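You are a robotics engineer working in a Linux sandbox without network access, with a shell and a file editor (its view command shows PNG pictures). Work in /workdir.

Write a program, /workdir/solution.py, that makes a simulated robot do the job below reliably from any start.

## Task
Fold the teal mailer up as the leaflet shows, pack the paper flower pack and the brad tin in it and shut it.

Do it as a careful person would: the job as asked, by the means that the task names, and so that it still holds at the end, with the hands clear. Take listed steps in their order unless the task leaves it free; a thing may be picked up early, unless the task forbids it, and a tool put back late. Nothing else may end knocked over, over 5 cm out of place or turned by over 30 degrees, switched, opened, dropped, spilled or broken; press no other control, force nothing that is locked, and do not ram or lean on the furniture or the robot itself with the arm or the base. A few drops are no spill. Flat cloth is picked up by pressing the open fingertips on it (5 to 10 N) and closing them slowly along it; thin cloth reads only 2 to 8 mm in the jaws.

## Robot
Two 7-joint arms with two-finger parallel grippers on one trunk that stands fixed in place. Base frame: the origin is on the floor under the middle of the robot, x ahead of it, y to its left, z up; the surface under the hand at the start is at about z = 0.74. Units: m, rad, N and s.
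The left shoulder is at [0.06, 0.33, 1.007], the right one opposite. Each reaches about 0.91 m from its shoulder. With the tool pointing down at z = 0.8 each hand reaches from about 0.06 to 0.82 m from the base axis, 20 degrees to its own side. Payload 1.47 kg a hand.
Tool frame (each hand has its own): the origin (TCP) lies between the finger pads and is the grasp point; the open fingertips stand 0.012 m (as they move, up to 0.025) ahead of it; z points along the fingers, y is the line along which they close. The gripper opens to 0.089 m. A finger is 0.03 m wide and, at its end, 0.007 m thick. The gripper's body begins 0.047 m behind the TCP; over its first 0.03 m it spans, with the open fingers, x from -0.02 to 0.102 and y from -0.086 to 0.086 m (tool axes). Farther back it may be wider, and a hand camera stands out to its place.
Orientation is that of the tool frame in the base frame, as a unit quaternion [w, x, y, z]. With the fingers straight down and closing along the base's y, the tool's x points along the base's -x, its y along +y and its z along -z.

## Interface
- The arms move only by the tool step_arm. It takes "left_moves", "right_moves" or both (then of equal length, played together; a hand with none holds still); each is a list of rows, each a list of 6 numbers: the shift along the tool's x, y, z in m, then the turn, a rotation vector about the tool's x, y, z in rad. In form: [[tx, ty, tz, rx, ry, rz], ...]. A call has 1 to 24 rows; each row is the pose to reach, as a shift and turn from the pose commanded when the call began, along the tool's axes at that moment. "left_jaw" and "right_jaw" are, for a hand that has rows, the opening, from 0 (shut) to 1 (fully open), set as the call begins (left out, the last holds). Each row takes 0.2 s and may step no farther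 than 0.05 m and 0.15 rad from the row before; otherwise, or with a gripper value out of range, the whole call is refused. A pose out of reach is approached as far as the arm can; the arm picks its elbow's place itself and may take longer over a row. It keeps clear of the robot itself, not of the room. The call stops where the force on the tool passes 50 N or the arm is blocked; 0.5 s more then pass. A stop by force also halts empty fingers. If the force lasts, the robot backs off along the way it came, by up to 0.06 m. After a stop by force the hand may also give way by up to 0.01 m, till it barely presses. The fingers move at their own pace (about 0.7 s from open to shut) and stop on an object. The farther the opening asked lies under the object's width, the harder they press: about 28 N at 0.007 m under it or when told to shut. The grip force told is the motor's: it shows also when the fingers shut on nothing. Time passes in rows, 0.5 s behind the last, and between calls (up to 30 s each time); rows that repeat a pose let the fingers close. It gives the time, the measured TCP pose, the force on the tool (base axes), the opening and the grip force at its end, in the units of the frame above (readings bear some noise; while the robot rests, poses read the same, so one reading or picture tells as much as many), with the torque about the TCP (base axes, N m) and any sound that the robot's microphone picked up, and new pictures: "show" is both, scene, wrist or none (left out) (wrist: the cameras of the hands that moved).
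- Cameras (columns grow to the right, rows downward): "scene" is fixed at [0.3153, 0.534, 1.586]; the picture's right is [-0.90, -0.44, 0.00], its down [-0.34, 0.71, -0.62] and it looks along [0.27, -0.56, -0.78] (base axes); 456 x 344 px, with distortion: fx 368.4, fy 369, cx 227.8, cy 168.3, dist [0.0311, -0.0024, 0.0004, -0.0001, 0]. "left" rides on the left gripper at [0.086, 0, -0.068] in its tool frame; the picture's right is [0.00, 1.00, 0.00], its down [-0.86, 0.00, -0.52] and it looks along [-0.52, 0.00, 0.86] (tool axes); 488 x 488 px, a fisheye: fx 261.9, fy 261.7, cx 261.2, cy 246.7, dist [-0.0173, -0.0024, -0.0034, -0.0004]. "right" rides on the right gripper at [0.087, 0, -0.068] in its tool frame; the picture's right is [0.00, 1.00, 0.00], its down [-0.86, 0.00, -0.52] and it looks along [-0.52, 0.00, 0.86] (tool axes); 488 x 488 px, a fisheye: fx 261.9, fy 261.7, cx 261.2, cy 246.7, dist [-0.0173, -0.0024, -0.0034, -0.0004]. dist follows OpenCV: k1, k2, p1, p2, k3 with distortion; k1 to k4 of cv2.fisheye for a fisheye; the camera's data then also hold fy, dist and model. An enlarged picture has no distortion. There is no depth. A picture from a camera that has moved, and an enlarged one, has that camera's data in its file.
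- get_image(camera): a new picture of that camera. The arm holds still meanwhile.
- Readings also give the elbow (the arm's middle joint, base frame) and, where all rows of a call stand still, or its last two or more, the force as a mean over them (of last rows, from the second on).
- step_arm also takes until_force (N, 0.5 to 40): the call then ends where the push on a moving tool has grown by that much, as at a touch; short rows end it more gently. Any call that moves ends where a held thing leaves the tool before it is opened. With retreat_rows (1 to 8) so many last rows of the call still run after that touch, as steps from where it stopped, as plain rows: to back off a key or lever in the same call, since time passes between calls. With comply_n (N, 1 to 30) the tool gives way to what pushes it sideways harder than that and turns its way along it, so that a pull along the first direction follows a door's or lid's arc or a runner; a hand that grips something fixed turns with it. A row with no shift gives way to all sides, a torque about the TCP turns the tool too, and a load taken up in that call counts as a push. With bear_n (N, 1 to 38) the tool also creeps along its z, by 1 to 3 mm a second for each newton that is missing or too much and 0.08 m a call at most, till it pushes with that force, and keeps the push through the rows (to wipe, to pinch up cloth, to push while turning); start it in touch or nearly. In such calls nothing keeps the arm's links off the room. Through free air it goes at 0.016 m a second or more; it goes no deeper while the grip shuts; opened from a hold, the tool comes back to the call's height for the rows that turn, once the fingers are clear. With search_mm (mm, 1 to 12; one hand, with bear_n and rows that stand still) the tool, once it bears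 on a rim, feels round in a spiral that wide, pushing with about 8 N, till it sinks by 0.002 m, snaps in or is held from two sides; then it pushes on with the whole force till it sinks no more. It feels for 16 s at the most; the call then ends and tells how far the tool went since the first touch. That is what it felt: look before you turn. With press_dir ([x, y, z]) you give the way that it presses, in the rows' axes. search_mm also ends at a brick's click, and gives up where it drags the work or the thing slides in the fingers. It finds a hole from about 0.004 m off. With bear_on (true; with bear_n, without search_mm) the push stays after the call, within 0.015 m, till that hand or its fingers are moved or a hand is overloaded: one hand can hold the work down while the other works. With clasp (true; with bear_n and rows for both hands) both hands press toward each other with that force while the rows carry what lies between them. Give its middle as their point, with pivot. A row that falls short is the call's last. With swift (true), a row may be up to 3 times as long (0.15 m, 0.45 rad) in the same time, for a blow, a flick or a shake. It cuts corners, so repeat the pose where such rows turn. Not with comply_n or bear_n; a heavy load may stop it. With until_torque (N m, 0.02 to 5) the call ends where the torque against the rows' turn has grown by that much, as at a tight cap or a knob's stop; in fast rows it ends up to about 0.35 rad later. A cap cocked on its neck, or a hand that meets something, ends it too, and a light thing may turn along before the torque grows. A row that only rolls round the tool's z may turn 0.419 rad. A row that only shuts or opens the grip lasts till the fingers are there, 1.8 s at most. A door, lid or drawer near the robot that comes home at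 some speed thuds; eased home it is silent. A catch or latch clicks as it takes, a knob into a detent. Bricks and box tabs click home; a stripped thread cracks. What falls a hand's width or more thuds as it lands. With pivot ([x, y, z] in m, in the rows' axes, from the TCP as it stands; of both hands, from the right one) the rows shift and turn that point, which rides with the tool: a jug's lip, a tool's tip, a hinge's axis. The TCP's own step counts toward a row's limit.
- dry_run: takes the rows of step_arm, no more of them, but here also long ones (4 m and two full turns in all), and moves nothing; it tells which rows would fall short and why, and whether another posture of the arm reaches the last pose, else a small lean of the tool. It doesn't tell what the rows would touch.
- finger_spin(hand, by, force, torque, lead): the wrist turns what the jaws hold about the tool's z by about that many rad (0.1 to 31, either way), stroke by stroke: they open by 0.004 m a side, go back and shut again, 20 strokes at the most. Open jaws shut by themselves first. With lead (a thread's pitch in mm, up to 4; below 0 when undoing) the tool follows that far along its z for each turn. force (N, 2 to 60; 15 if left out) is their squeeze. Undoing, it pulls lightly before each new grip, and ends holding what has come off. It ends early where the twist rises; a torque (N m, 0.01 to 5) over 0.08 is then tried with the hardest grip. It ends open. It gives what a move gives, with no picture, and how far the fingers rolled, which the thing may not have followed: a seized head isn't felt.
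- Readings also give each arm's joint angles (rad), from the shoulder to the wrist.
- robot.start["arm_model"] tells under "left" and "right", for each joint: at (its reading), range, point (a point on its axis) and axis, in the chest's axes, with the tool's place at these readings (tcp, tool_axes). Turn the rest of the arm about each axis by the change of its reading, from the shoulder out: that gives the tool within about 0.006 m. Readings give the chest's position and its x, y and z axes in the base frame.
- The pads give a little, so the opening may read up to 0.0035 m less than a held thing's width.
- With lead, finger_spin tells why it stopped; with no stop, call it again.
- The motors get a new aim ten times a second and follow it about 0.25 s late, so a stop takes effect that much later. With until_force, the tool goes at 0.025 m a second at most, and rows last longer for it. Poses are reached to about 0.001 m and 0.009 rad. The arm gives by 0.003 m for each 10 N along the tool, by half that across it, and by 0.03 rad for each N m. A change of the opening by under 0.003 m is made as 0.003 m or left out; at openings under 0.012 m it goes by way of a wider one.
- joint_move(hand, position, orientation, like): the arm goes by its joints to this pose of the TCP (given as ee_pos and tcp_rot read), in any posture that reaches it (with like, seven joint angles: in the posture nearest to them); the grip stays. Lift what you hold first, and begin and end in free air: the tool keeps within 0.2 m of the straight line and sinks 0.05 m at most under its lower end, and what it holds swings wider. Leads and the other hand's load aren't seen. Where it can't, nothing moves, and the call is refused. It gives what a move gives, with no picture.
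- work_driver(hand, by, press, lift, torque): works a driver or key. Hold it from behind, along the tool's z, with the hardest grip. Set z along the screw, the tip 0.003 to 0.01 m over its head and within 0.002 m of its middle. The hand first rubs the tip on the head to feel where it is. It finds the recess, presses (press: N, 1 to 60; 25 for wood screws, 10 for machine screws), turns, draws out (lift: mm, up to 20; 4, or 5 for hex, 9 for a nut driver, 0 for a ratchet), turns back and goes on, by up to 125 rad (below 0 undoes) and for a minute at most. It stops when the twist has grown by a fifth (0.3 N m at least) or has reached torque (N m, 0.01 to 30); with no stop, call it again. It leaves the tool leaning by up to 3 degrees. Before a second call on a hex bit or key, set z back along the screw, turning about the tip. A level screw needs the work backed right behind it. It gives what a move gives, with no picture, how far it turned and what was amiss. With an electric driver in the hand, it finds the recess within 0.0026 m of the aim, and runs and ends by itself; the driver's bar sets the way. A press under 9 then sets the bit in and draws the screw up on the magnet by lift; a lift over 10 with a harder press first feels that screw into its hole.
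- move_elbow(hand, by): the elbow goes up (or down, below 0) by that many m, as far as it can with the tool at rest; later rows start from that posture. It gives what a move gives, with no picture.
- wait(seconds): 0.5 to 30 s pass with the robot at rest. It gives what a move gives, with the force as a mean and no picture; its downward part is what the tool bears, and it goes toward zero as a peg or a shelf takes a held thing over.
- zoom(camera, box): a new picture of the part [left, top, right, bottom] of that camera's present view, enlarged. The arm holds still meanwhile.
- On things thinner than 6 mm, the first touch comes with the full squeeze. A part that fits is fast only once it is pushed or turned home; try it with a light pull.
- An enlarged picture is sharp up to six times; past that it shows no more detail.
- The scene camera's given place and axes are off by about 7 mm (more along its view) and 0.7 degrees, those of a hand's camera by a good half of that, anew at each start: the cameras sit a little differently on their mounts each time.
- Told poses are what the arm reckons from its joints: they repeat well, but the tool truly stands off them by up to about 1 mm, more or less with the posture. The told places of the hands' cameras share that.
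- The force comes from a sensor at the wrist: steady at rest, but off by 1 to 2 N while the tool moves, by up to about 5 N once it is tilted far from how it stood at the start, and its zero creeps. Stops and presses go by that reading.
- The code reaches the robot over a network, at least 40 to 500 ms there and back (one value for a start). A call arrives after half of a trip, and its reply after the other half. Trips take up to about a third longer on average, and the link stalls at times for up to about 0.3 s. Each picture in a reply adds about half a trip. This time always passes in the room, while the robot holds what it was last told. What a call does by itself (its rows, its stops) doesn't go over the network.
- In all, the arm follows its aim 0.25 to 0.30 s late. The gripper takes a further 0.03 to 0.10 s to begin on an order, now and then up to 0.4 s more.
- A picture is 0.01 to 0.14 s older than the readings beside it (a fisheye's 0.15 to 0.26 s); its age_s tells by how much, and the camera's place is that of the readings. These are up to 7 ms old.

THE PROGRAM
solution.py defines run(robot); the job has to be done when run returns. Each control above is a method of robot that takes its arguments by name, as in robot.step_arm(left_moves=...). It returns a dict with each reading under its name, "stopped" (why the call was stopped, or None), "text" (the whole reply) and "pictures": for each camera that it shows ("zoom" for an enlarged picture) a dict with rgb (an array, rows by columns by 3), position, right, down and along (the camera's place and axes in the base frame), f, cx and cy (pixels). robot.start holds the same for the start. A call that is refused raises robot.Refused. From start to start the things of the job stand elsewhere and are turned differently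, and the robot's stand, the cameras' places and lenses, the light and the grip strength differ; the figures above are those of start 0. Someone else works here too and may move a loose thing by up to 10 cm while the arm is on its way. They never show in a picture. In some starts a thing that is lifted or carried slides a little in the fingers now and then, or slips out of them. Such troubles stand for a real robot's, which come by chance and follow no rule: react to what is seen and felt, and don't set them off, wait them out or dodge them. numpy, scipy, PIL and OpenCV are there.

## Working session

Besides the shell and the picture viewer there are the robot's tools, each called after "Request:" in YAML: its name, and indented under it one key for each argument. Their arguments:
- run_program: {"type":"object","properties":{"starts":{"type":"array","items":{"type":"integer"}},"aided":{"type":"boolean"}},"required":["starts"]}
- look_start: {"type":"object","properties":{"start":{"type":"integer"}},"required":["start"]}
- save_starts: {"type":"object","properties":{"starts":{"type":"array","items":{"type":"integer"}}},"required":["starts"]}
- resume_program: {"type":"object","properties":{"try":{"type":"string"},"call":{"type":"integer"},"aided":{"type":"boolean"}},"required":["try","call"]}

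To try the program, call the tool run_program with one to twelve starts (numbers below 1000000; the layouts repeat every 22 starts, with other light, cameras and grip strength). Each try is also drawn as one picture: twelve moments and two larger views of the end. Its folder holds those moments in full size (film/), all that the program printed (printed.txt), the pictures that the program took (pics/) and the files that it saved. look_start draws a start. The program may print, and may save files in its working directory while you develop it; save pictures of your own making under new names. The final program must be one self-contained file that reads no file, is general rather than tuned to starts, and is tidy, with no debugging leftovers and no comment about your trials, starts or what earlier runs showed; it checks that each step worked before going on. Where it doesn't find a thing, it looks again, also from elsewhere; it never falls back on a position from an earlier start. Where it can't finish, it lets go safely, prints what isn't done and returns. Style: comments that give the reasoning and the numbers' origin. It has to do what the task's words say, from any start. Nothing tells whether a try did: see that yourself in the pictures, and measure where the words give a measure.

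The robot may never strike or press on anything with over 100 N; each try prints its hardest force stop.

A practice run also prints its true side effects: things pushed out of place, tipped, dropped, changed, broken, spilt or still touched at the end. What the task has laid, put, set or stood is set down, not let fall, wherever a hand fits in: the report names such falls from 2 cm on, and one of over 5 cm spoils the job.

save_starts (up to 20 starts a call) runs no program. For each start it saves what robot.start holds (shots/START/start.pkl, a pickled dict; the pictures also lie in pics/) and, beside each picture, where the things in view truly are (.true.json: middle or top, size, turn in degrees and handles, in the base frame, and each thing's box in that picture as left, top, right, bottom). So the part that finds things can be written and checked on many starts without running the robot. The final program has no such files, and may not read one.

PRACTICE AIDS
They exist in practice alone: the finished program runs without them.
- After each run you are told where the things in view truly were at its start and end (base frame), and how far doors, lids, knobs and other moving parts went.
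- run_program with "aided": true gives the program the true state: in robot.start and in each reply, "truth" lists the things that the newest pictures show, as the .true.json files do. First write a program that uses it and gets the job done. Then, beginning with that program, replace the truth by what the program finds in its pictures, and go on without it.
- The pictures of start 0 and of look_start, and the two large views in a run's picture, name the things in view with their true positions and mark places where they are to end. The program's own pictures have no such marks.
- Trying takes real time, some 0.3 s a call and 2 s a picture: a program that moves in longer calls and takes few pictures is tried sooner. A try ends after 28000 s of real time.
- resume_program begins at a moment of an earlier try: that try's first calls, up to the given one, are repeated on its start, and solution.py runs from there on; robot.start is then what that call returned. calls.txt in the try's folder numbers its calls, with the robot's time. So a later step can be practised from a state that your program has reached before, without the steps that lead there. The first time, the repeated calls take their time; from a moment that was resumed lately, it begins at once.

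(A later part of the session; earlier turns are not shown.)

Request:
run_program:
  starts: [2008,2009,2010,2011,2012,2013,2014,2015,2016,2017]
  aided: true

```text
start 2008: the program ran to its end; ended at 949 s after 502 calls; force stops 0; side effects: none; picture: runs/078_start2008/film.png
truly, at the start (base frame, m): teal mailer middle [0.585, 0.125, 0.741], turned -60.0 degrees; paper flower pack middle [0.625, 0.369, 0.749], turned 77.0 degrees; teal mailer inside top [0.588, 0.127, 0.743], turned -60.0 degrees; brad tin middle [0.651, -0.275, 0.749], turned -106.0 degrees; teal mailer right front ear middle [0.568, -0.01, 0.741], turned to -0.0 degrees (shut 90.0, open 0.0); teal mailer right wall top middle [0.662, -0.007, 0.741], turned to 0.0 degrees (shut 90.0, open 0.0); teal mailer right inner wall middle [0.678, -0.036, 0.741], turned to 0.0 degrees (shut 90.0, open 0.0); teal mailer right outer wall middle [0.645, 0.022, 0.741], turned to -0.0 degrees (shut 90.0, open 0.0); teal mailer front wall middle [0.512, 0.083, 0.741], turned to 0.0 degrees (shut 90.0, open 0.0); teal mailer left front ear middle [0.459, 0.177, 0.741], turned to -0.0 degrees (shut 90.0, open 0.0); teal mailer left inner wall middle [0.491, 0.286, 0.741], turned to 0.0 degrees (shut 90.0, open 0.0); teal mailer left wall top middle [0.508, 0.257, 0.741], turned to 0.0 degrees (shut 90.0, open 0.0); teal mailer left outer wall middle [0.525, 0.228, 0.741], turned to -0.0 degrees (shut 90.0, open 0.0); teal mailer right back ear middle [0.711, 0.073, 0.741], turned to 0.0 degrees (shut 90.0, open 0.0); teal mailer left back ear middle [0.602, 0.26, 0.741], turned to 0.0 degrees (shut 90.0, open 0.0); teal mailer back wall middle [0.658, 0.167, 0.741], turned to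 -0.0 degrees (shut 90.0, open 0.0)
truly, at the end (base frame, m): teal mailer left wall top middle [0.507, 0.085, 0.802], turned to 90.6 degrees (shut 90.0, open 0.0); teal mailer right wall top middle [0.507, -0.086, 0.803], turned to 89.7 degrees (shut 90.0, open 0.0); teal mailer left outer wall middle [0.507, 0.088, 0.772], turned to 89.5 degrees (shut 90.0, open 0.0); teal mailer right outer wall middle [0.507, -0.089, 0.772], turned to 89.5 degrees (shut 90.0, open 0.0); teal mailer left lid wing middle [0.508, 0.077, 0.779], turned to 89.0 degrees (shut 90.0, open 0.0); teal mailer right lid wing middle [0.508, -0.078, 0.779], turned to 89.0 degrees (shut 90.0, open 0.0); teal mailer left inner wall middle [0.507, 0.081, 0.772], turned to 88.8 degrees (shut 90.0, open 0.0); teal mailer right inner wall middle [0.507, -0.082, 0.773], turned to 89.6 degrees (shut 90.0, open 0.0); teal mailer lid middle [0.507, 0.0, 0.801], turned to 90.3 degrees (shut 90.0, open 0.0); teal mailer back wall middle [0.56, -0.001, 0.772], turned to 91.2 degrees (shut 90.0, open 0.0); teal mailer front wall middle [0.453, 0.0, 0.772], turned to 89.1 degrees (shut 90.0, open 0.0)
truly, parts that move: teal mailer right front ear turns from 90 (shut) to 0 (open) degrees: -0 at the start, -0 to 172 on the way, 89.5 at the end; teal mailer right wall top turns from 90 (shut) to 0 (open) degrees: 0 at the start, 0 to 99 on the way, 89.7 at the end; teal mailer right inner wall turns from 90 (shut) to 0 (open) degrees: 0 at the start, 0 to 98.8 on the way, 89.6 at the end; teal mailer right outer wall turns from 90 (shut) to 0 (open) degrees: -0 at the start, -0 to 90.4 on the way, 89.5 at the end; teal mailer front wall turns from 90 (shut) to 0 (open) degrees: 0 at the start, -0.1 to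 92.6 on the way, 89.1 at the end; teal mailer left front ear turns from 90 (shut) to 0 (open) degrees: -0 at the start, -0 to 172 on the way, 89.5 at the end; teal mailer left inner wall turns from 90 (shut) to 0 (open) degrees: 0 at the start, 0 to 109.1 on the way, 88.8 at the end; teal mailer left wall top turns from 90 (shut) to 0 (open) degrees: 0 at the start, 0 to 99.2 on the way, 90.6 at the end
[502] ALL DONE 502

start 2009: the program ran to its end; ended at 944 s after 540 calls; force stops 0; side effects: none; picture: runs/078_start2009/film.png
truly, at the start (base frame, m): teal mailer middle [0.551, -0.014, 0.741], turned -106.0 degrees; paper flower pack middle [0.539, 0.272, 0.749], turned -165.0 degrees; teal mailer inside top [0.555, -0.015, 0.743], turned -106.0 degrees; brad tin middle [0.574, -0.402, 0.749], turned -27.0 degrees; teal mailer right inner wall middle [0.501, -0.193, 0.741], turned to 0.0 degrees (shut 90.0, open 0.0); teal mailer right wall top middle [0.51, -0.161, 0.741], turned to 0.0 degrees (shut 90.0, open 0.0); teal mailer right front ear middle [0.442, -0.096, 0.741], turned to -0.0 degrees (shut 90.0, open 0.0); teal mailer right outer wall middle [0.519, -0.128, 0.741], turned to -0.0 degrees (shut 90.0, open 0.0); teal mailer left front ear middle [0.5, 0.113, 0.741], turned to -0.0 degrees (shut 90.0, open 0.0); teal mailer right back ear middle [0.601, -0.14, 0.741], turned to 0.0 degrees (shut 90.0, open 0.0); teal mailer left wall top middle [0.592, 0.134, 0.741], turned to 0.0 degrees (shut 90.0, open 0.0); teal mailer left inner wall middle [0.601, 0.166, 0.741], turned to 0.0 degrees (shut 90.0, open 0.0); teal mailer left outer wall middle [0.583, 0.101, 0.741], turned to -0.0 degrees (shut 90.0, open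 0.0); teal mailer front wall middle [0.47, 0.009, 0.741], turned to 0.0 degrees (shut 90.0, open 0.0); teal mailer back wall middle [0.632, -0.036, 0.741], turned to -0.0 degrees (shut 90.0, open 0.0); teal mailer right lid wing middle [0.685, -0.154, 0.741], turned to 0.0 degrees (shut 90.0, open 0.0)
truly, at the end (base frame, m): teal mailer left wall top middle [0.495, 0.097, 0.803], turned to 89.2 degrees (shut 90.0, open 0.0); teal mailer right wall top middle [0.496, -0.073, 0.803], turned to 87.5 degrees (shut 90.0, open 0.0); teal mailer left outer wall middle [0.495, 0.1, 0.772], turned to 89.5 degrees (shut 90.0, open 0.0); teal mailer left lid wing middle [0.495, 0.089, 0.78], turned to 88.9 degrees (shut 90.0, open 0.0); teal mailer left inner wall middle [0.495, 0.093, 0.773], turned to 90.1 degrees (shut 90.0, open 0.0); teal mailer right outer wall middle [0.496, -0.077, 0.772], turned to 89.5 degrees (shut 90.0, open 0.0); teal mailer right lid wing middle [0.496, -0.066, 0.78], turned to 88.9 degrees (shut 90.0, open 0.0); teal mailer right inner wall middle [0.496, -0.07, 0.773], turned to 91.8 degrees (shut 90.0, open 0.0); teal mailer lid middle [0.495, 0.012, 0.802], turned to 89.3 degrees (shut 90.0, open 0.0); teal mailer back wall middle [0.548, 0.012, 0.772], turned to 91.3 degrees (shut 90.0, open 0.0); teal mailer front wall middle [0.441, 0.011, 0.772], turned to 89.1 degrees (shut 90.0, open 0.0); mailer leaflet middle [0.933, -0.13, 0.873], turned -94.0 degrees
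truly, parts that move: teal mailer right inner wall turns from 90 (shut) to 0 (open) degrees: 0 at the start, 0 to 109.6 on the way, 91.8 at the end; teal mailer right wall top turns from 90 (shut) to 0 (open) degrees: 0 at the start, 0 to 99 on the way, 87.5 at the end; teal mailer right front ear turns from 90 (shut) to 0 (open) degrees: -0 at the start, -0 to 172 on the way, 89.5 at the end; teal mailer right outer wall turns from 90 (shut) to 0 (open) degrees: -0 at the start, -0 to 90.4 on the way, 89.5 at the end; teal mailer left front ear turns from 90 (shut) to 0 (open) degrees: -0 at the start, -0.2 to 172 on the way, 89.5 at the end; teal mailer right back ear turns from 90 (shut) to 0 (open) degrees: 0 at the start, 0 to 172 on the way, 89.5 at the end; teal mailer left wall top turns from 90 (shut) to 0 (open) degrees: 0 at the start, 0 to 99.1 on the way, 89.2 at the end; teal mailer left inner wall turns from 90 (shut) to 0 (open) degrees: 0 at the start, 0 to 99.6 on the way, 90.1 at the end
[42] front wall up: the right jaws hold 40.9 mm instead of 49
[540] ALL DONE 540

start 2010: the program ran to its end; ended at 1166 s after 519 calls; force stops 0; side effects: none; picture: runs/078_start2010/film.png
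truly, at the start (base frame, m): teal mailer middle [0.51, -0.024, 0.741], turned -82.0 degrees; paper flower pack middle [0.509, 0.353, 0.749], turned -17.0 degrees; teal mailer inside top [0.514, -0.024, 0.743], turned -82.0 degrees; brad tin middle [0.579, -0.311, 0.749], turned 151.0 degrees; teal mailer left inner wall middle [0.485, 0.16, 0.741], turned to 0.0 degrees (shut 90.0, open 0.0); teal mailer right front ear middle [0.442, -0.143, 0.741], turned to -0.0 degrees (shut 90.0, open 0.0); teal mailer left wall top middle [0.49, 0.127, 0.741], turned to 0.0 degrees (shut 90.0, open 0.0); teal mailer left outer wall middle [0.494, 0.094, 0.741], turned to -0.0 degrees (shut 90.0, open 0.0); teal mailer left front ear middle [0.414, 0.072, 0.741], turned to -0.0 degrees (shut 90.0, open 0.0); teal mailer right inner wall middle [0.535, -0.209, 0.741], turned to 0.0 degrees (shut 90.0, open 0.0); teal mailer right wall top middle [0.53, -0.176, 0.741], turned to 0.0 degrees (shut 90.0, open 0.0); teal mailer right outer wall middle [0.526, -0.142, 0.741], turned to -0.0 degrees (shut 90.0, open 0.0); teal mailer left back ear middle [0.577, 0.094, 0.741], turned to 0.0 degrees (shut 90.0, open 0.0); teal mailer front wall middle [0.427, -0.035, 0.741], turned to 0.0 degrees (shut 90.0, open 0.0); teal mailer right back ear middle [0.606, -0.121, 0.741], turned to 0.0 degrees (shut 90.0, open 0.0); teal mailer back wall middle [0.593, -0.013, 0.741], turned to -0.0 degrees (shut 90.0, open 0.0)
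truly, at the end (base frame, m): teal mailer left wall top middle [0.493, 0.087, 0.803], turned to 88.8 degrees (shut 90.0, open 0.0); teal mailer right wall top middle [0.494, -0.084, 0.802], turned to 90.8 degrees (shut 90.0, open 0.0); teal mailer left outer wall middle [0.493, 0.09, 0.772], turned to 89.5 degrees (shut 90.0, open 0.0); teal mailer right outer wall middle [0.494, -0.087, 0.772], turned to 89.5 degrees (shut 90.0, open 0.0); teal mailer left lid wing middle [0.494, 0.079, 0.779], turned to 88.9 degrees (shut 90.0, open 0.0); teal mailer right lid wing middle [0.494, -0.076, 0.779], turned to 89.0 degrees (shut 90.0, open 0.0); teal mailer left inner wall middle [0.493, 0.083, 0.773], turned to 90.6 degrees (shut 90.0, open 0.0); teal mailer right inner wall middle [0.494, -0.08, 0.772], turned to 88.6 degrees (shut 90.0, open 0.0); teal mailer lid middle [0.494, 0.001, 0.801], turned to 90.5 degrees (shut 90.0, open 0.0); teal mailer back wall middle [0.546, 0.002, 0.772], turned to 91.2 degrees (shut 90.0, open 0.0); teal mailer front wall middle [0.439, 0.001, 0.772], turned to 89.1 degrees (shut 90.0, open 0.0)
truly, parts that move: teal mailer left inner wall turns from 90 (shut) to 0 (open) degrees: 0 at the start, 0 to 109 on the way, 90.6 at the end; teal mailer right front ear turns from 90 (shut) to 0 (open) degrees: -0 at the start, -0.1 to 172 on the way, 89.5 at the end; teal mailer left wall top turns from 90 (shut) to 0 (open) degrees: 0 at the start, 0 to 99.2 on the way, 88.8 at the end; teal mailer left outer wall turns from 90 (shut) to 0 (open) degrees: -0 at the start, -1.1 to 90.4 on the way, 89.5 at the end; teal mailer left front ear turns from 90 (shut) to 0 (open) degrees: -0 at the start, -0 to 172 on the way, 89.5 at the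 end; teal mailer right inner wall turns from 90 (shut) to 0 (open) degrees: 0 at the start, 0 to 99 on the way, 88.6 at the end; teal mailer right wall top turns from 90 (shut) to 0 (open) degrees: 0 at the start, 0 to 98.7 on the way, 90.8 at the end; teal mailer right outer wall turns from 90 (shut) to 0 (open) degrees: -0 at the start, -0.1 to 90.4 on the way, 89.5 at the end
[519] ALL DONE 519

start 2011: the program ran to its end; ended at 1015 s after 536 calls; force stops 0; side effects: none; picture: runs/078_start2011/film.png
truly, at the start (base frame, m): teal mailer middle [0.598, 0.08, 0.741], turned -57.0 degrees; paper flower pack middle [0.664, 0.335, 0.749], turned -38.0 degrees; teal mailer inside top [0.601, 0.083, 0.743], turned -57.0 degrees; brad tin middle [0.627, -0.219, 0.749], turned -178.0 degrees
truly, at the end (base frame, m): teal mailer left wall top middle [0.505, 0.086, 0.803], turned to 88.8 degrees (shut 90.0, open 0.0); teal mailer right wall top middle [0.507, -0.085, 0.803], turned to 88.1 degrees (shut 90.0, open 0.0); teal mailer left outer wall middle [0.505, 0.089, 0.772], turned to 89.5 degrees (shut 90.0, open 0.0); teal mailer right outer wall middle [0.507, -0.088, 0.772], turned to 89.5 degrees (shut 90.0, open 0.0); teal mailer left lid wing middle [0.505, 0.078, 0.779], turned to 88.9 degrees (shut 90.0, open 0.0); teal mailer right lid wing middle [0.507, -0.077, 0.779], turned to 88.9 degrees (shut 90.0, open 0.0); teal mailer left inner wall middle [0.505, 0.082, 0.773], turned to 90.5 degrees (shut 90.0, open 0.0); teal mailer right inner wall middle [0.507, -0.081, 0.773], turned to 91.2 degrees (shut 90.0, open 0.0); teal mailer lid middle [0.506, 0.001, 0.802], turned to 89.6 degrees (shut 90.0, open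 0.0); teal mailer back wall middle [0.559, 0.001, 0.772], turned to 91.2 degrees (shut 90.0, open 0.0); teal mailer tuck flap middle [0.455, 0.0, 0.774], turned to 90.0 degrees (shut 90.0, open 0.0); teal mailer front wall middle [0.452, 0.0, 0.772], turned to 89.1 degrees (shut 90.0, open 0.0)
truly, parts that move: teal mailer left inner wall turns from 90 (shut) to 0 (open) degrees: 0 at the start, 0 to 109.8 on the way, 90.5 at the end; teal mailer left wall top turns from 90 (shut) to 0 (open) degrees: 0 at the start, 0 to 99.2 on the way, 88.8 at the end; teal mailer left outer wall turns from 90 (shut) to 0 (open) degrees: -0 at the start, -1.2 to 90.4 on the way, 89.5 at the end; teal mailer left front ear turns from 90 (shut) to 0 (open) degrees: -0 at the start, -0.2 to 172 on the way, 89.5 at the end; teal mailer left back ear turns from 90 (shut) to 0 (open) degrees: 0 at the start, -0.3 to 172 on the way, 89.5 at the end; teal mailer left lid wing turns from 90 (shut) to 0 (open) degrees: 0 at the start, -0.3 to 92.1 on the way, 88.9 at the end; teal mailer front wall turns from 90 (shut) to 0 (open) degrees: 0 at the start, -0.2 to 93.6 on the way, 89.1 at the end; teal mailer right front ear turns from 90 (shut) to 0 (open) degrees: -0 at the start, -0 to 172 on the way, 89.5 at the end
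[536] ALL DONE 536

start 2012: the program ran to its end; ended at 1233 s after 600 calls; force stops 0; side effects: none; picture: runs/078_start2012/film.png
truly, at the start (base frame, m): teal mailer middle [0.461, 0.081, 0.741], turned -77.0 degrees; paper flower pack middle [0.538, 0.398, 0.749], turned -59.0 degrees; teal mailer inside top [0.465, 0.082, 0.743], turned -77.0 degrees; brad tin middle [0.489, -0.296, 0.749], turned -148.0 degrees; teal mailer left inner wall middle [0.419, 0.262, 0.741], turned to 0.0 degrees (shut 90.0, open 0.0); teal mailer left wall top middle [0.426, 0.23, 0.741], turned to 0.0 degrees (shut 90.0, open 0.0); teal mailer right inner wall middle [0.503, -0.1, 0.741], turned to 0.0 degrees (shut 90.0, open 0.0); teal mailer left outer wall middle [0.434, 0.197, 0.741], turned to -0.0 degrees (shut 90.0, open 0.0); teal mailer left back ear middle [0.517, 0.205, 0.741], turned to 0.0 degrees (shut 90.0, open 0.0); teal mailer right wall top middle [0.496, -0.068, 0.741], turned to 0.0 degrees (shut 90.0, open 0.0); teal mailer right front ear middle [0.405, -0.044, 0.741], turned to -0.0 degrees (shut 90.0, open 0.0); teal mailer right outer wall middle [0.488, -0.035, 0.741], turned to -0.0 degrees (shut 90.0, open 0.0); teal mailer left lid wing middle [0.601, 0.215, 0.741], turned to 0.0 degrees (shut 90.0, open 0.0); teal mailer left front ear middle [0.356, 0.168, 0.741], turned to -0.0 degrees (shut 90.0, open 0.0); teal mailer right back ear middle [0.566, -0.006, 0.741], turned to 0.0 degrees (shut 90.0, open 0.0); teal mailer back wall middle [0.543, 0.1, 0.741], turned to -0.0 degrees (shut 90.0, open 0.0)
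truly, at the end (base frame, m): teal mailer right wall top middle [0.492, -0.085, 0.803], turned to 89.4 degrees (shut 90.0, open 0.0); teal mailer left wall top middle [0.49, 0.085, 0.803], turned to 88.7 degrees (shut 90.0, open 0.0); teal mailer right outer wall middle [0.492, -0.088, 0.772], turned to 89.5 degrees (shut 90.0, open 0.0); teal mailer left outer wall middle [0.49, 0.089, 0.772], turned to 89.5 degrees (shut 90.0, open 0.0); teal mailer right lid wing middle [0.492, -0.077, 0.779], turned to 88.9 degrees (shut 90.0, open 0.0); teal mailer left lid wing middle [0.491, 0.078, 0.779], turned to 88.9 degrees (shut 90.0, open 0.0); teal mailer right inner wall middle [0.492, -0.081, 0.773], turned to 89.9 degrees (shut 90.0, open 0.0); teal mailer left inner wall middle [0.49, 0.082, 0.773], turned to 90.6 degrees (shut 90.0, open 0.0); teal mailer lid middle [0.491, 0.0, 0.801], turned to 90.0 degrees (shut 90.0, open 0.0); teal mailer back wall middle [0.544, 0.001, 0.772], turned to 91.3 degrees (shut 90.0, open 0.0); teal mailer tuck flap middle [0.44, 0.0, 0.773], turned to 89.7 degrees (shut 90.0, open 0.0); teal mailer front wall middle [0.437, 0.0, 0.772], turned to 89.1 degrees (shut 90.0, open 0.0); mailer leaflet middle [0.909, 0.056, 0.873], turned -89.0 degrees
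truly, parts that move: teal mailer left inner wall turns from 90 (shut) to 0 (open) degrees: 0 at the start, 0 to 109.3 on the way, 90.6 at the end; teal mailer left wall top turns from 90 (shut) to 0 (open) degrees: 0 at the start, 0 to 99.1 on the way, 88.7 at the end; teal mailer right inner wall turns from 90 (shut) to 0 (open) degrees: 0 at the start, 0 to 108.8 on the way, 89.9 at the end; teal mailer left outer wall turns from 90 (shut) to 0 (open) degrees: -0 at the start, -1.1 to 90.4 on the way, 89.5 at the end; teal mailer left back ear turns from 90 (shut) to 0 (open) degrees: 0 at the start, -0.5 to 172 on the way, 89.5 at the end; teal mailer right wall top turns from 90 (shut) to 0 (open) degrees: 0 at the start, 0 to 98.8 on the way, 89.4 at the end; teal mailer right front ear turns from 90 (shut) to 0 (open) degrees: -0 at the start, -0 to 172 on the way, 89.5 at the end; teal mailer right outer wall turns from 90 (shut) to 0 (open) degrees: -0 at the start, -0 to 90.4 on the way, 89.5 at the end
[390] paper flower pack packed: stopped in row 3 (left hand): the held thing left the tool; the commanded pose is now the measured one
[600] ALL DONE 600

start 2013: the program ran to its end; ended at 1316 s after 623 calls; force stops 0; side effects: none; picture: runs/078_start2013/film.png
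truly, at the start (base frame, m): teal mailer middle [0.491, -0.131, 0.741], turned -90.0 degrees; paper flower pack middle [0.537, 0.154, 0.749], turned 13.0 degrees; teal mailer inside top [0.495, -0.131, 0.743], turned -90.0 degrees; brad tin middle [0.531, -0.4, 0.749], turned -105.0 degrees; teal mailer left inner wall middle [0.493, 0.055, 0.741], turned to 0.0 degrees (shut 90.0, open 0.0); teal mailer left wall top middle [0.492, 0.022, 0.741], turned to 0.0 degrees (shut 90.0, open 0.0); teal mailer left outer wall middle [0.492, -0.012, 0.741], turned to -0.0 degrees (shut 90.0, open 0.0); teal mailer left front ear middle [0.409, -0.022, 0.741], turned to -0.0 degrees (shut 90.0, open 0.0); teal mailer right inner wall middle [0.49, -0.317, 0.741], turned to 0.0 degrees (shut 90.0, open 0.0); teal mailer right wall top middle [0.49, -0.283, 0.741], turned to 0.0 degrees (shut 90.0, open 0.0); teal mailer left back ear middle [0.575, -0.023, 0.741], turned to 0.0 degrees (shut 90.0, open 0.0); teal mailer right front ear middle [0.408, -0.238, 0.741], turned to -0.0 degrees (shut 90.0, open 0.0); teal mailer right outer wall middle [0.49, -0.25, 0.741], turned to -0.0 degrees (shut 90.0, open 0.0); teal mailer right back ear middle [0.573, -0.24, 0.741], turned to 0.0 degrees (shut 90.0, open 0.0); teal mailer front wall middle [0.407, -0.13, 0.741], turned to 0.0 degrees (shut 90.0, open 0.0); teal mailer left lid wing middle [0.659, -0.033, 0.741], turned to 0.0 degrees (shut 90.0, open 0.0)
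truly, at the end (base frame, m): teal mailer right wall top middle [0.497, -0.086, 0.803], turned to 87.5 degrees (shut 90.0, open 0.0); teal mailer left wall top middle [0.494, 0.084, 0.803], turned to 89.6 degrees (shut 90.0, open 0.0); teal mailer right outer wall middle [0.497, -0.09, 0.772], turned to 89.5 degrees (shut 90.0, open 0.0); teal mailer left outer wall middle [0.494, 0.087, 0.772], turned to 89.5 degrees (shut 90.0, open 0.0); teal mailer right lid wing middle [0.497, -0.079, 0.779], turned to 88.9 degrees (shut 90.0, open 0.0); teal mailer left lid wing middle [0.495, 0.076, 0.779], turned to 88.9 degrees (shut 90.0, open 0.0); teal mailer right inner wall middle [0.497, -0.083, 0.773], turned to 91.8 degrees (shut 90.0, open 0.0); teal mailer left inner wall middle [0.494, 0.08, 0.773], turned to 89.7 degrees (shut 90.0, open 0.0); teal mailer lid middle [0.496, -0.001, 0.801], turned to 89.9 degrees (shut 90.0, open 0.0); teal mailer back wall middle [0.548, 0.0, 0.772], turned to 91.2 degrees (shut 90.0, open 0.0); teal mailer front wall middle [0.442, -0.002, 0.772], turned to 89.1 degrees (shut 90.0, open 0.0); mailer leaflet middle [0.91, -0.067, 0.873], turned -96.0 degrees
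truly, parts that move: teal mailer left inner wall turns from 90 (shut) to 0 (open) degrees: 0 at the start, 0 to 109.6 on the way, 89.7 at the end; teal mailer left wall top turns from 90 (shut) to 0 (open) degrees: 0 at the start, 0 to 99.3 on the way, 89.6 at the end; teal mailer left outer wall turns from 90 (shut) to 0 (open) degrees: -0 at the start, -1.3 to 90.4 on the way, 89.5 at the end; teal mailer left front ear turns from 90 (shut) to 0 (open) degrees: -0 at the start, -0.1 to 172 on the way, 89.5 at the end; teal mailer right inner wall turns from 90 (shut) to 0 (open) degrees: 0 at the start, 0 to 108.7 on the way, 91.8 at the end; teal mailer right wall top turns from 90 (shut) to 0 (open) degrees: 0 at the start, 0 to 98.9 on the way, 87.5 at the end; teal mailer left back ear turns from 90 (shut) to 0 (open) degrees: 0 at the start, -0.4 to 172 on the way, 89.5 at the end; teal mailer right front ear turns from 90 (shut) to 0 (open) degrees: -0 at the start, -0 to 172 on the way, 89.5 at the end
[448] brad tin packed: stopped in row 8 (right hand): the held thing left the tool; the commanded pose is now the measured one
[623] ALL DONE 623

start 2014: the program ran to its end; ended at 919 s after 500 calls; force stops 0; side effects: none; picture: runs/078_start2014/film.png
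truly, at the start (base frame, m): teal mailer middle [0.595, -0.079, 0.741], turned -94.0 degrees; paper flower pack middle [0.592, 0.265, 0.749], turned -92.0 degrees; teal mailer inside top [0.599, -0.08, 0.743], turned -94.0 degrees; brad tin middle [0.676, -0.352, 0.749], turned -164.0 degrees; teal mailer right front ear middle [0.506, -0.183, 0.741], turned to -0.0 degrees (shut 90.0, open 0.0); teal mailer right outer wall middle [0.588, -0.198, 0.741], turned to -0.0 degrees (shut 90.0, open 0.0); teal mailer right wall top middle [0.586, -0.232, 0.741], turned to 0.0 degrees (shut 90.0, open 0.0); teal mailer front wall middle [0.512, -0.074, 0.741], turned to 0.0 degrees (shut 90.0, open 0.0); teal mailer left front ear middle [0.52, 0.034, 0.741], turned to -0.0 degrees (shut 90.0, open 0.0); teal mailer right inner wall middle [0.584, -0.265, 0.741], turned to 0.0 degrees (shut 90.0, open 0.0); teal mailer left inner wall middle [0.607, 0.106, 0.741], turned to 0.0 degrees (shut 90.0, open 0.0); teal mailer left wall top middle [0.605, 0.073, 0.741], turned to 0.0 degrees (shut 90.0, open 0.0); teal mailer left outer wall middle [0.603, 0.039, 0.741], turned to -0.0 degrees (shut 90.0, open 0.0); teal mailer right back ear middle [0.671, -0.193, 0.741], turned to 0.0 degrees (shut 90.0, open 0.0); teal mailer left back ear middle [0.685, 0.024, 0.741], turned to 0.0 degrees (shut 90.0, open 0.0); teal mailer back wall middle [0.679, -0.085, 0.741], turned to -0.0 degrees (shut 90.0, open 0.0)
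truly, at the end (base frame, m): teal mailer left wall top middle [0.505, 0.089, 0.803], turned to 88.2 degrees (shut 90.0, open 0.0); teal mailer right wall top middle [0.511, -0.082, 0.803], turned to 87.8 degrees (shut 90.0, open 0.0); teal mailer left outer wall middle [0.505, 0.092, 0.772], turned to 89.5 degrees (shut 90.0, open 0.0); teal mailer left lid wing middle [0.506, 0.081, 0.779], turned to 88.9 degrees (shut 90.0, open 0.0); teal mailer left inner wall middle [0.505, 0.085, 0.773], turned to 91.1 degrees (shut 90.0, open 0.0); teal mailer right outer wall middle [0.511, -0.085, 0.772], turned to 89.5 degrees (shut 90.0, open 0.0); teal mailer right lid wing middle [0.511, -0.074, 0.779], turned to 88.9 degrees (shut 90.0, open 0.0); teal mailer right inner wall middle [0.51, -0.078, 0.773], turned to 91.6 degrees (shut 90.0, open 0.0); teal mailer lid middle [0.508, 0.004, 0.802], turned to 89.7 degrees (shut 90.0, open 0.0); teal mailer back wall middle [0.561, 0.005, 0.772], turned to 91.3 degrees (shut 90.0, open 0.0); teal mailer front wall middle [0.454, 0.002, 0.772], turned to 89.1 degrees (shut 90.0, open 0.0)
truly, parts that move: teal mailer right front ear turns from 90 (shut) to 0 (open) degrees: -0 at the start, -0 to 172 on the way, 89.5 at the end; teal mailer right outer wall turns from 90 (shut) to 0 (open) degrees: -0 at the start, -0 to 90.4 on the way, 89.5 at the end; teal mailer right wall top turns from 90 (shut) to 0 (open) degrees: 0 at the start, 0 to 99.1 on the way, 87.8 at the end; teal mailer front wall turns from 90 (shut) to 0 (open) degrees: 0 at the start, -0.1 to 93.5 on the way, 89.1 at the end; teal mailer left front ear turns from 90 (shut) to 0 (open) degrees: -0 at the start, -0 to 172 on the way, 89.5 at the end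; teal mailer right inner wall turns from 90 (shut) to 0 (open) degrees: 0 at the start, 0 to 109.8 on the way, 91.6 at the end; teal mailer left inner wall turns from 90 (shut) to 0 (open) degrees: 0 at the start, 0 to 109.5 on the way, 91.1 at the end; teal mailer left wall top turns from 90 (shut) to 0 (open) degrees: 0 at the start, 0 to 98.9 on the way, 88.2 at the end
[500] ALL DONE 500

start 2015: the program ran to its end; ended at 1049 s after 533 calls; force stops 0; side effects: none; picture: runs/078_start2015/film.png
truly, at the start (base frame, m): teal mailer middle [0.536, -0.007, 0.741], turned -84.0 degrees; paper flower pack middle [0.558, 0.322, 0.749], turned 82.0 degrees; teal mailer inside top [0.54, -0.007, 0.743], turned -84.0 degrees; brad tin middle [0.56, -0.358, 0.749], turned 81.0 degrees; teal mailer right inner wall middle [0.556, -0.192, 0.741], turned to 0.0 degrees (shut 90.0, open 0.0); teal mailer right wall top middle [0.552, -0.159, 0.741], turned to 0.0 degrees (shut 90.0, open 0.0); teal mailer right outer wall middle [0.549, -0.125, 0.741], turned to -0.0 degrees (shut 90.0, open 0.0); teal mailer right front ear middle [0.465, -0.124, 0.741], turned to -0.0 degrees (shut 90.0, open 0.0); teal mailer right back ear middle [0.63, -0.106, 0.741], turned to 0.0 degrees (shut 90.0, open 0.0); teal mailer left front ear middle [0.442, 0.092, 0.741], turned to -0.0 degrees (shut 90.0, open 0.0); teal mailer left inner wall middle [0.516, 0.178, 0.741], turned to 0.0 degrees (shut 90.0, open 0.0); teal mailer left wall top middle [0.519, 0.145, 0.741], turned to 0.0 degrees (shut 90.0, open 0.0); teal mailer left outer wall middle [0.523, 0.111, 0.741], turned to -0.0 degrees (shut 90.0, open 0.0); teal mailer front wall middle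 [0.453, -0.016, 0.741], turned to 0.0 degrees (shut 90.0, open 0.0); teal mailer right lid wing middle [0.712, -0.088, 0.741], turned to 0.0 degrees (shut 90.0, open 0.0); teal mailer left back ear middle [0.606, 0.11, 0.741], turned to 0.0 degrees (shut 90.0, open 0.0)
truly, at the end (base frame, m): teal mailer right wall top middle [0.495, -0.088, 0.803], turned to 89.5 degrees (shut 90.0, open 0.0); teal mailer left wall top middle [0.492, 0.083, 0.803], turned to 89.9 degrees (shut 90.0, open 0.0); teal mailer right outer wall middle [0.495, -0.091, 0.772], turned to 89.5 degrees (shut 90.0, open 0.0); teal mailer right lid wing middle [0.495, -0.08, 0.779], turned to 88.9 degrees (shut 90.0, open 0.0); teal mailer left outer wall middle [0.492, 0.086, 0.772], turned to 89.5 degrees (shut 90.0, open 0.0); teal mailer right inner wall middle [0.495, -0.084, 0.773], turned to 89.8 degrees (shut 90.0, open 0.0); teal mailer left lid wing middle [0.493, 0.075, 0.779], turned to 88.9 degrees (shut 90.0, open 0.0); teal mailer left inner wall middle [0.493, 0.079, 0.773], turned to 89.5 degrees (shut 90.0, open 0.0); teal mailer lid middle [0.494, -0.003, 0.802], turned to 89.8 degrees (shut 90.0, open 0.0); teal mailer back wall middle [0.546, -0.002, 0.772], turned to 91.2 degrees (shut 90.0, open 0.0); teal mailer front wall middle [0.44, -0.003, 0.772], turned to 89.1 degrees (shut 90.0, open 0.0)
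truly, parts that move: teal mailer right inner wall turns from 90 (shut) to 0 (open) degrees: 0 at the start, 0 to 110 on the way, 89.8 at the end; teal mailer right wall top turns from 90 (shut) to 0 (open) degrees: 0 at the start, 0 to 98.4 on the way, 89.5 at the end; teal mailer right outer wall turns from 90 (shut) to 0 (open) degrees: -0 at the start, -0 to 90.4 on the way, 89.5 at the end; teal mailer right front ear turns from 90 (shut) to 0 (open) degrees: -0 at the start, -0.1 to 172 on the way, 89.5 at the end; teal mailer right back ear turns from 90 (shut) to 0 (open) degrees: 0 at the start, 0 to 172 on the way, 89.5 at the end; teal mailer left front ear turns from 90 (shut) to 0 (open) degrees: -0 at the start, -0.1 to 172 on the way, 89.5 at the end; teal mailer left inner wall turns from 90 (shut) to 0 (open) degrees: 0 at the start, 0 to 108.5 on the way, 89.5 at the end; teal mailer left wall top turns from 90 (shut) to 0 (open) degrees: 0 at the start, 0 to 99.2 on the way, 89.9 at the end
[533] ALL DONE 533

start 2016: the program ran to its end; ended at 943 s after 509 calls; force stops 0; side effects: none; picture: runs/078_start2016/film.png
truly, at the start (base frame, m): teal mailer middle [0.595, 0.042, 0.741], turned -96.0 degrees; paper flower pack middle [0.651, 0.362, 0.749], turned 169.0 degrees; teal mailer inside top [0.599, 0.041, 0.743], turned -96.0 degrees; brad tin middle [0.676, -0.166, 0.749], turned -83.0 degrees; teal mailer left front ear middle [0.524, 0.159, 0.741], turned to -0.0 degrees (shut 90.0, open 0.0); teal mailer front wall middle [0.511, 0.051, 0.741], turned to 0.0 degrees (shut 90.0, open 0.0); teal mailer left wall top middle [0.611, 0.194, 0.741], turned to 0.0 degrees (shut 90.0, open 0.0); teal mailer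 left inner wall middle [0.615, 0.227, 0.741], turned to 0.0 degrees (shut 90.0, open 0.0); teal mailer left outer wall middle [0.608, 0.16, 0.741], turned to -0.0 degrees (shut 90.0, open 0.0); teal mailer left back ear middle [0.689, 0.14, 0.741], turned to 0.0 degrees (shut 90.0, open 0.0); teal mailer right front ear middle [0.501, -0.057, 0.741], turned to -0.0 degrees (shut 90.0, open 0.0)
truly, at the end (base frame, m): teal mailer right wall top middle [0.508, -0.084, 0.803], turned to 87.9 degrees (shut 90.0, open 0.0); teal mailer left wall top middle [0.504, 0.086, 0.802], turned to 93.0 degrees (shut 90.0, open 0.0); teal mailer left outer wall middle [0.504, 0.089, 0.772], turned to 89.6 degrees (shut 90.0, open 0.0); teal mailer right outer wall middle [0.508, -0.088, 0.772], turned to 89.5 degrees (shut 90.0, open 0.0); teal mailer left lid wing middle [0.504, 0.078, 0.779], turned to 88.9 degrees (shut 90.0, open 0.0); teal mailer right lid wing middle [0.508, -0.077, 0.779], turned to 88.9 degrees (shut 90.0, open 0.0); teal mailer right inner wall middle [0.508, -0.081, 0.773], turned to 91.5 degrees (shut 90.0, open 0.0); teal mailer left inner wall middle [0.504, 0.082, 0.772], turned to 86.3 degrees (shut 90.0, open 0.0); teal mailer lid middle [0.506, 0.001, 0.802], turned to 89.5 degrees (shut 90.0, open 0.0); teal mailer back wall middle [0.559, 0.002, 0.772], turned to 91.3 degrees (shut 90.0, open 0.0); teal mailer front wall middle [0.452, 0.0, 0.772], turned to 89.1 degrees (shut 90.0, open 0.0)
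truly, parts that move: teal mailer left front ear turns from 90 (shut) to 0 (open) degrees: -0 at the start, -0 to 172 on the way, 89.5 at the end; teal mailer front wall turns from 90 (shut) to 0 (open) degrees: 0 at the start, -0.1 to 93.3 on the way, 89.1 at the end; teal mailer left wall top turns from 90 (shut) to 0 (open) degrees: 0 at the start, 0 to 99.5 on the way, 93 at the end; teal mailer left inner wall turns from 90 (shut) to 0 (open) degrees: 0 at the start, 0 to 100.7 on the way, 86.3 at the end; teal mailer left outer wall turns from 90 (shut) to 0 (open) degrees: -0 at the start, -1 to 90.4 on the way, 89.6 at the end; teal mailer left back ear turns from 90 (shut) to 0 (open) degrees: 0 at the start, -0.4 to 172 on the way, 89.5 at the end; teal mailer right front ear turns from 90 (shut) to 0 (open) degrees: -0 at the start, -0 to 172 on the way, 89.5 at the end; teal mailer right inner wall turns from 90 (shut) to 0 (open) degrees: 0 at the start, 0 to 109.2 on the way, 91.5 at the end
[509] ALL DONE 509

start 2017: the program ran to its end; ended at 1101 s after 531 calls; force stops 0; side effects: none; picture: runs/078_start2017/film.png
truly, at the start (base frame, m): teal mailer middle [0.581, -0.195, 0.741], turned -89.0 degrees; paper flower pack middle [0.658, 0.215, 0.749], turned -37.0 degrees; teal mailer inside top [0.585, -0.195, 0.743], turned -89.0 degrees; brad tin middle [0.657, -0.461, 0.749], turned 10.0 degrees; teal mailer right front ear middle [0.501, -0.305, 0.741], turned to -0.0 degrees (shut 90.0, open 0.0); teal mailer right outer wall middle [0.584, -0.314, 0.741], turned to -0.0 degrees (shut 90.0, open 0.0); teal mailer front wall middle [0.497, -0.197, 0.741], turned to 0.0 degrees (shut 90.0, open 0.0); teal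 mailer right wall top middle [0.584, -0.348, 0.741], turned to 0.0 degrees (shut 90.0, open 0.0); teal mailer right inner wall middle [0.585, -0.381, 0.741], turned to 0.0 degrees (shut 90.0, open 0.0); teal mailer right back ear middle [0.666, -0.302, 0.741], turned to 0.0 degrees (shut 90.0, open 0.0); teal mailer left front ear middle [0.496, -0.088, 0.741], turned to -0.0 degrees (shut 90.0, open 0.0); teal mailer back wall middle [0.665, -0.193, 0.741], turned to -0.0 degrees (shut 90.0, open 0.0); teal mailer left outer wall middle [0.578, -0.076, 0.741], turned to -0.0 degrees (shut 90.0, open 0.0); teal mailer right lid wing middle [0.75, -0.291, 0.741], turned to 0.0 degrees (shut 90.0, open 0.0); teal mailer left wall top middle [0.578, -0.042, 0.741], turned to 0.0 degrees (shut 90.0, open 0.0); teal mailer left back ear middle [0.661, -0.085, 0.741], turned to 0.0 degrees (shut 90.0, open 0.0)
truly, at the end (base frame, m): teal mailer left wall top middle [0.502, 0.086, 0.803], turned to 89.4 degrees (shut 90.0, open 0.0); teal mailer right wall top middle [0.508, -0.084, 0.803], turned to 86.8 degrees (shut 90.0, open 0.0); teal mailer left outer wall middle [0.502, 0.09, 0.772], turned to 89.5 degrees (shut 90.0, open 0.0); teal mailer right outer wall middle [0.508, -0.087, 0.772], turned to 89.6 degrees (shut 90.0, open 0.0); teal mailer left lid wing middle [0.503, 0.079, 0.779], turned to 88.9 degrees (shut 90.0, open 0.0); teal mailer right lid wing middle [0.508, -0.076, 0.779], turned to 88.9 degrees (shut 90.0, open 0.0); teal mailer left inner wall middle [0.503, 0.083, 0.773], turned to 89.9 degrees (shut 90.0, open 0.0); teal mailer right inner wall middle [0.508, -0.08, 0.773], turned to 92.5 degrees (shut 90.0, open 0.0); teal mailer lid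 middle [0.505, 0.001, 0.801], turned to 89.9 degrees (shut 90.0, open 0.0); teal mailer back wall middle [0.558, 0.003, 0.772], turned to 91.3 degrees (shut 90.0, open 0.0); teal mailer front wall middle [0.451, 0.0, 0.772], turned to 89.1 degrees (shut 90.0, open 0.0)
truly, parts that move: teal mailer right front ear turns from 90 (shut) to 0 (open) degrees: -0 at the start, -0 to 172 on the way, 89.5 at the end; teal mailer right outer wall turns from 90 (shut) to 0 (open) degrees: -0 at the start, -0 to 90.4 on the way, 89.6 at the end; teal mailer front wall turns from 90 (shut) to 0 (open) degrees: 0 at the start, -0.1 to 93.3 on the way, 89.1 at the end; teal mailer right wall top turns from 90 (shut) to 0 (open) degrees: 0 at the start, 0 to 98.4 on the way, 86.8 at the end; teal mailer right inner wall turns from 90 (shut) to 0 (open) degrees: 0 at the start, 0 to 109.5 on the way, 92.5 at the end; teal mailer right back ear turns from 90 (shut) to 0 (open) degrees: 0 at the start, 0 to 172 on the way, 89.5 at the end; teal mailer left front ear turns from 90 (shut) to 0 (open) degrees: -0 at the start, -0 to 172 on the way, 89.5 at the end; teal mailer back wall turns from 90 (shut) to 0 (open) degrees: -0 at the start, -1.1 to 136.6 on the way, 91.3 at the end
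[531] ALL DONE 531
```

```bash
cd /workdir; awk 'length>100 {print FILENAME": "FNR}' w/s[1-5]*.py; cat w/build.sh; wc -l w/s[1-5]*.py; grep -n -i -E "run 0|start [0-9]|trial|tried|tries|earlier run|debug|TODO" w/s[1-5]*.py
```

```text
#!/bin/bash
# build.sh            -> final program ; build.sh dev [K=V ...] -> with logging ; RUN=dir FROM=step resumes
cd /workdir; cat w/s1_core.py w/s2_mailer.py w/s3_vision.py w/s4_poses.py w/s5_task.py > solution.py
if [ "$1" = dev ]; then cat w/dev.py >> solution.py; shift; for kv in "$@"; do echo "$kv" >> solution.py; done
if [ -n "$FROM" ]; then python3 - >> solution.py <<P
import glob,pickle,sys
b=open(glob.glob('/workdir/runs/${RUN}*')[0]+'/state_'+'$FROM'.replace(' ','_')+'.pkl','rb').read()
print('FROM =',repr('$FROM')); print('STATE =',repr(b)); print('resume at',pickle.loads(b)['n'],file=sys.stderr)
P
fi; fi
echo "$POST" >> solution.py; [ -z "$POST" ] && sed -i '$ d' solution.py
python3 -m py_compile solution.py
  284 w/s1_core.py
  116 w/s2_mailer.py
  326 w/s3_vision.py
  205 w/s4_poses.py
  722 w/s5_task.py
 1653 total
w/s3_vision.py:117:    def score(trial):
w/s3_vision.py:118:        surprise = sum(abs(trial[name] - expected[name]) for name in joints)
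w/s3_vision.py:119:        return sum(e[cover(view, trial)].sum() for view, e in zip(views, evidence)) - surprise
w/s5_task.py:7:TRIES = 4
w/s5_task.py:65:            for _ in range(TRIES):
w/s5_task.py:77:                raise Failure(f"{TRIES} tries at '{name}' didn't work")
w/s5_task.py:464:        for _ in range(TRIES):
```

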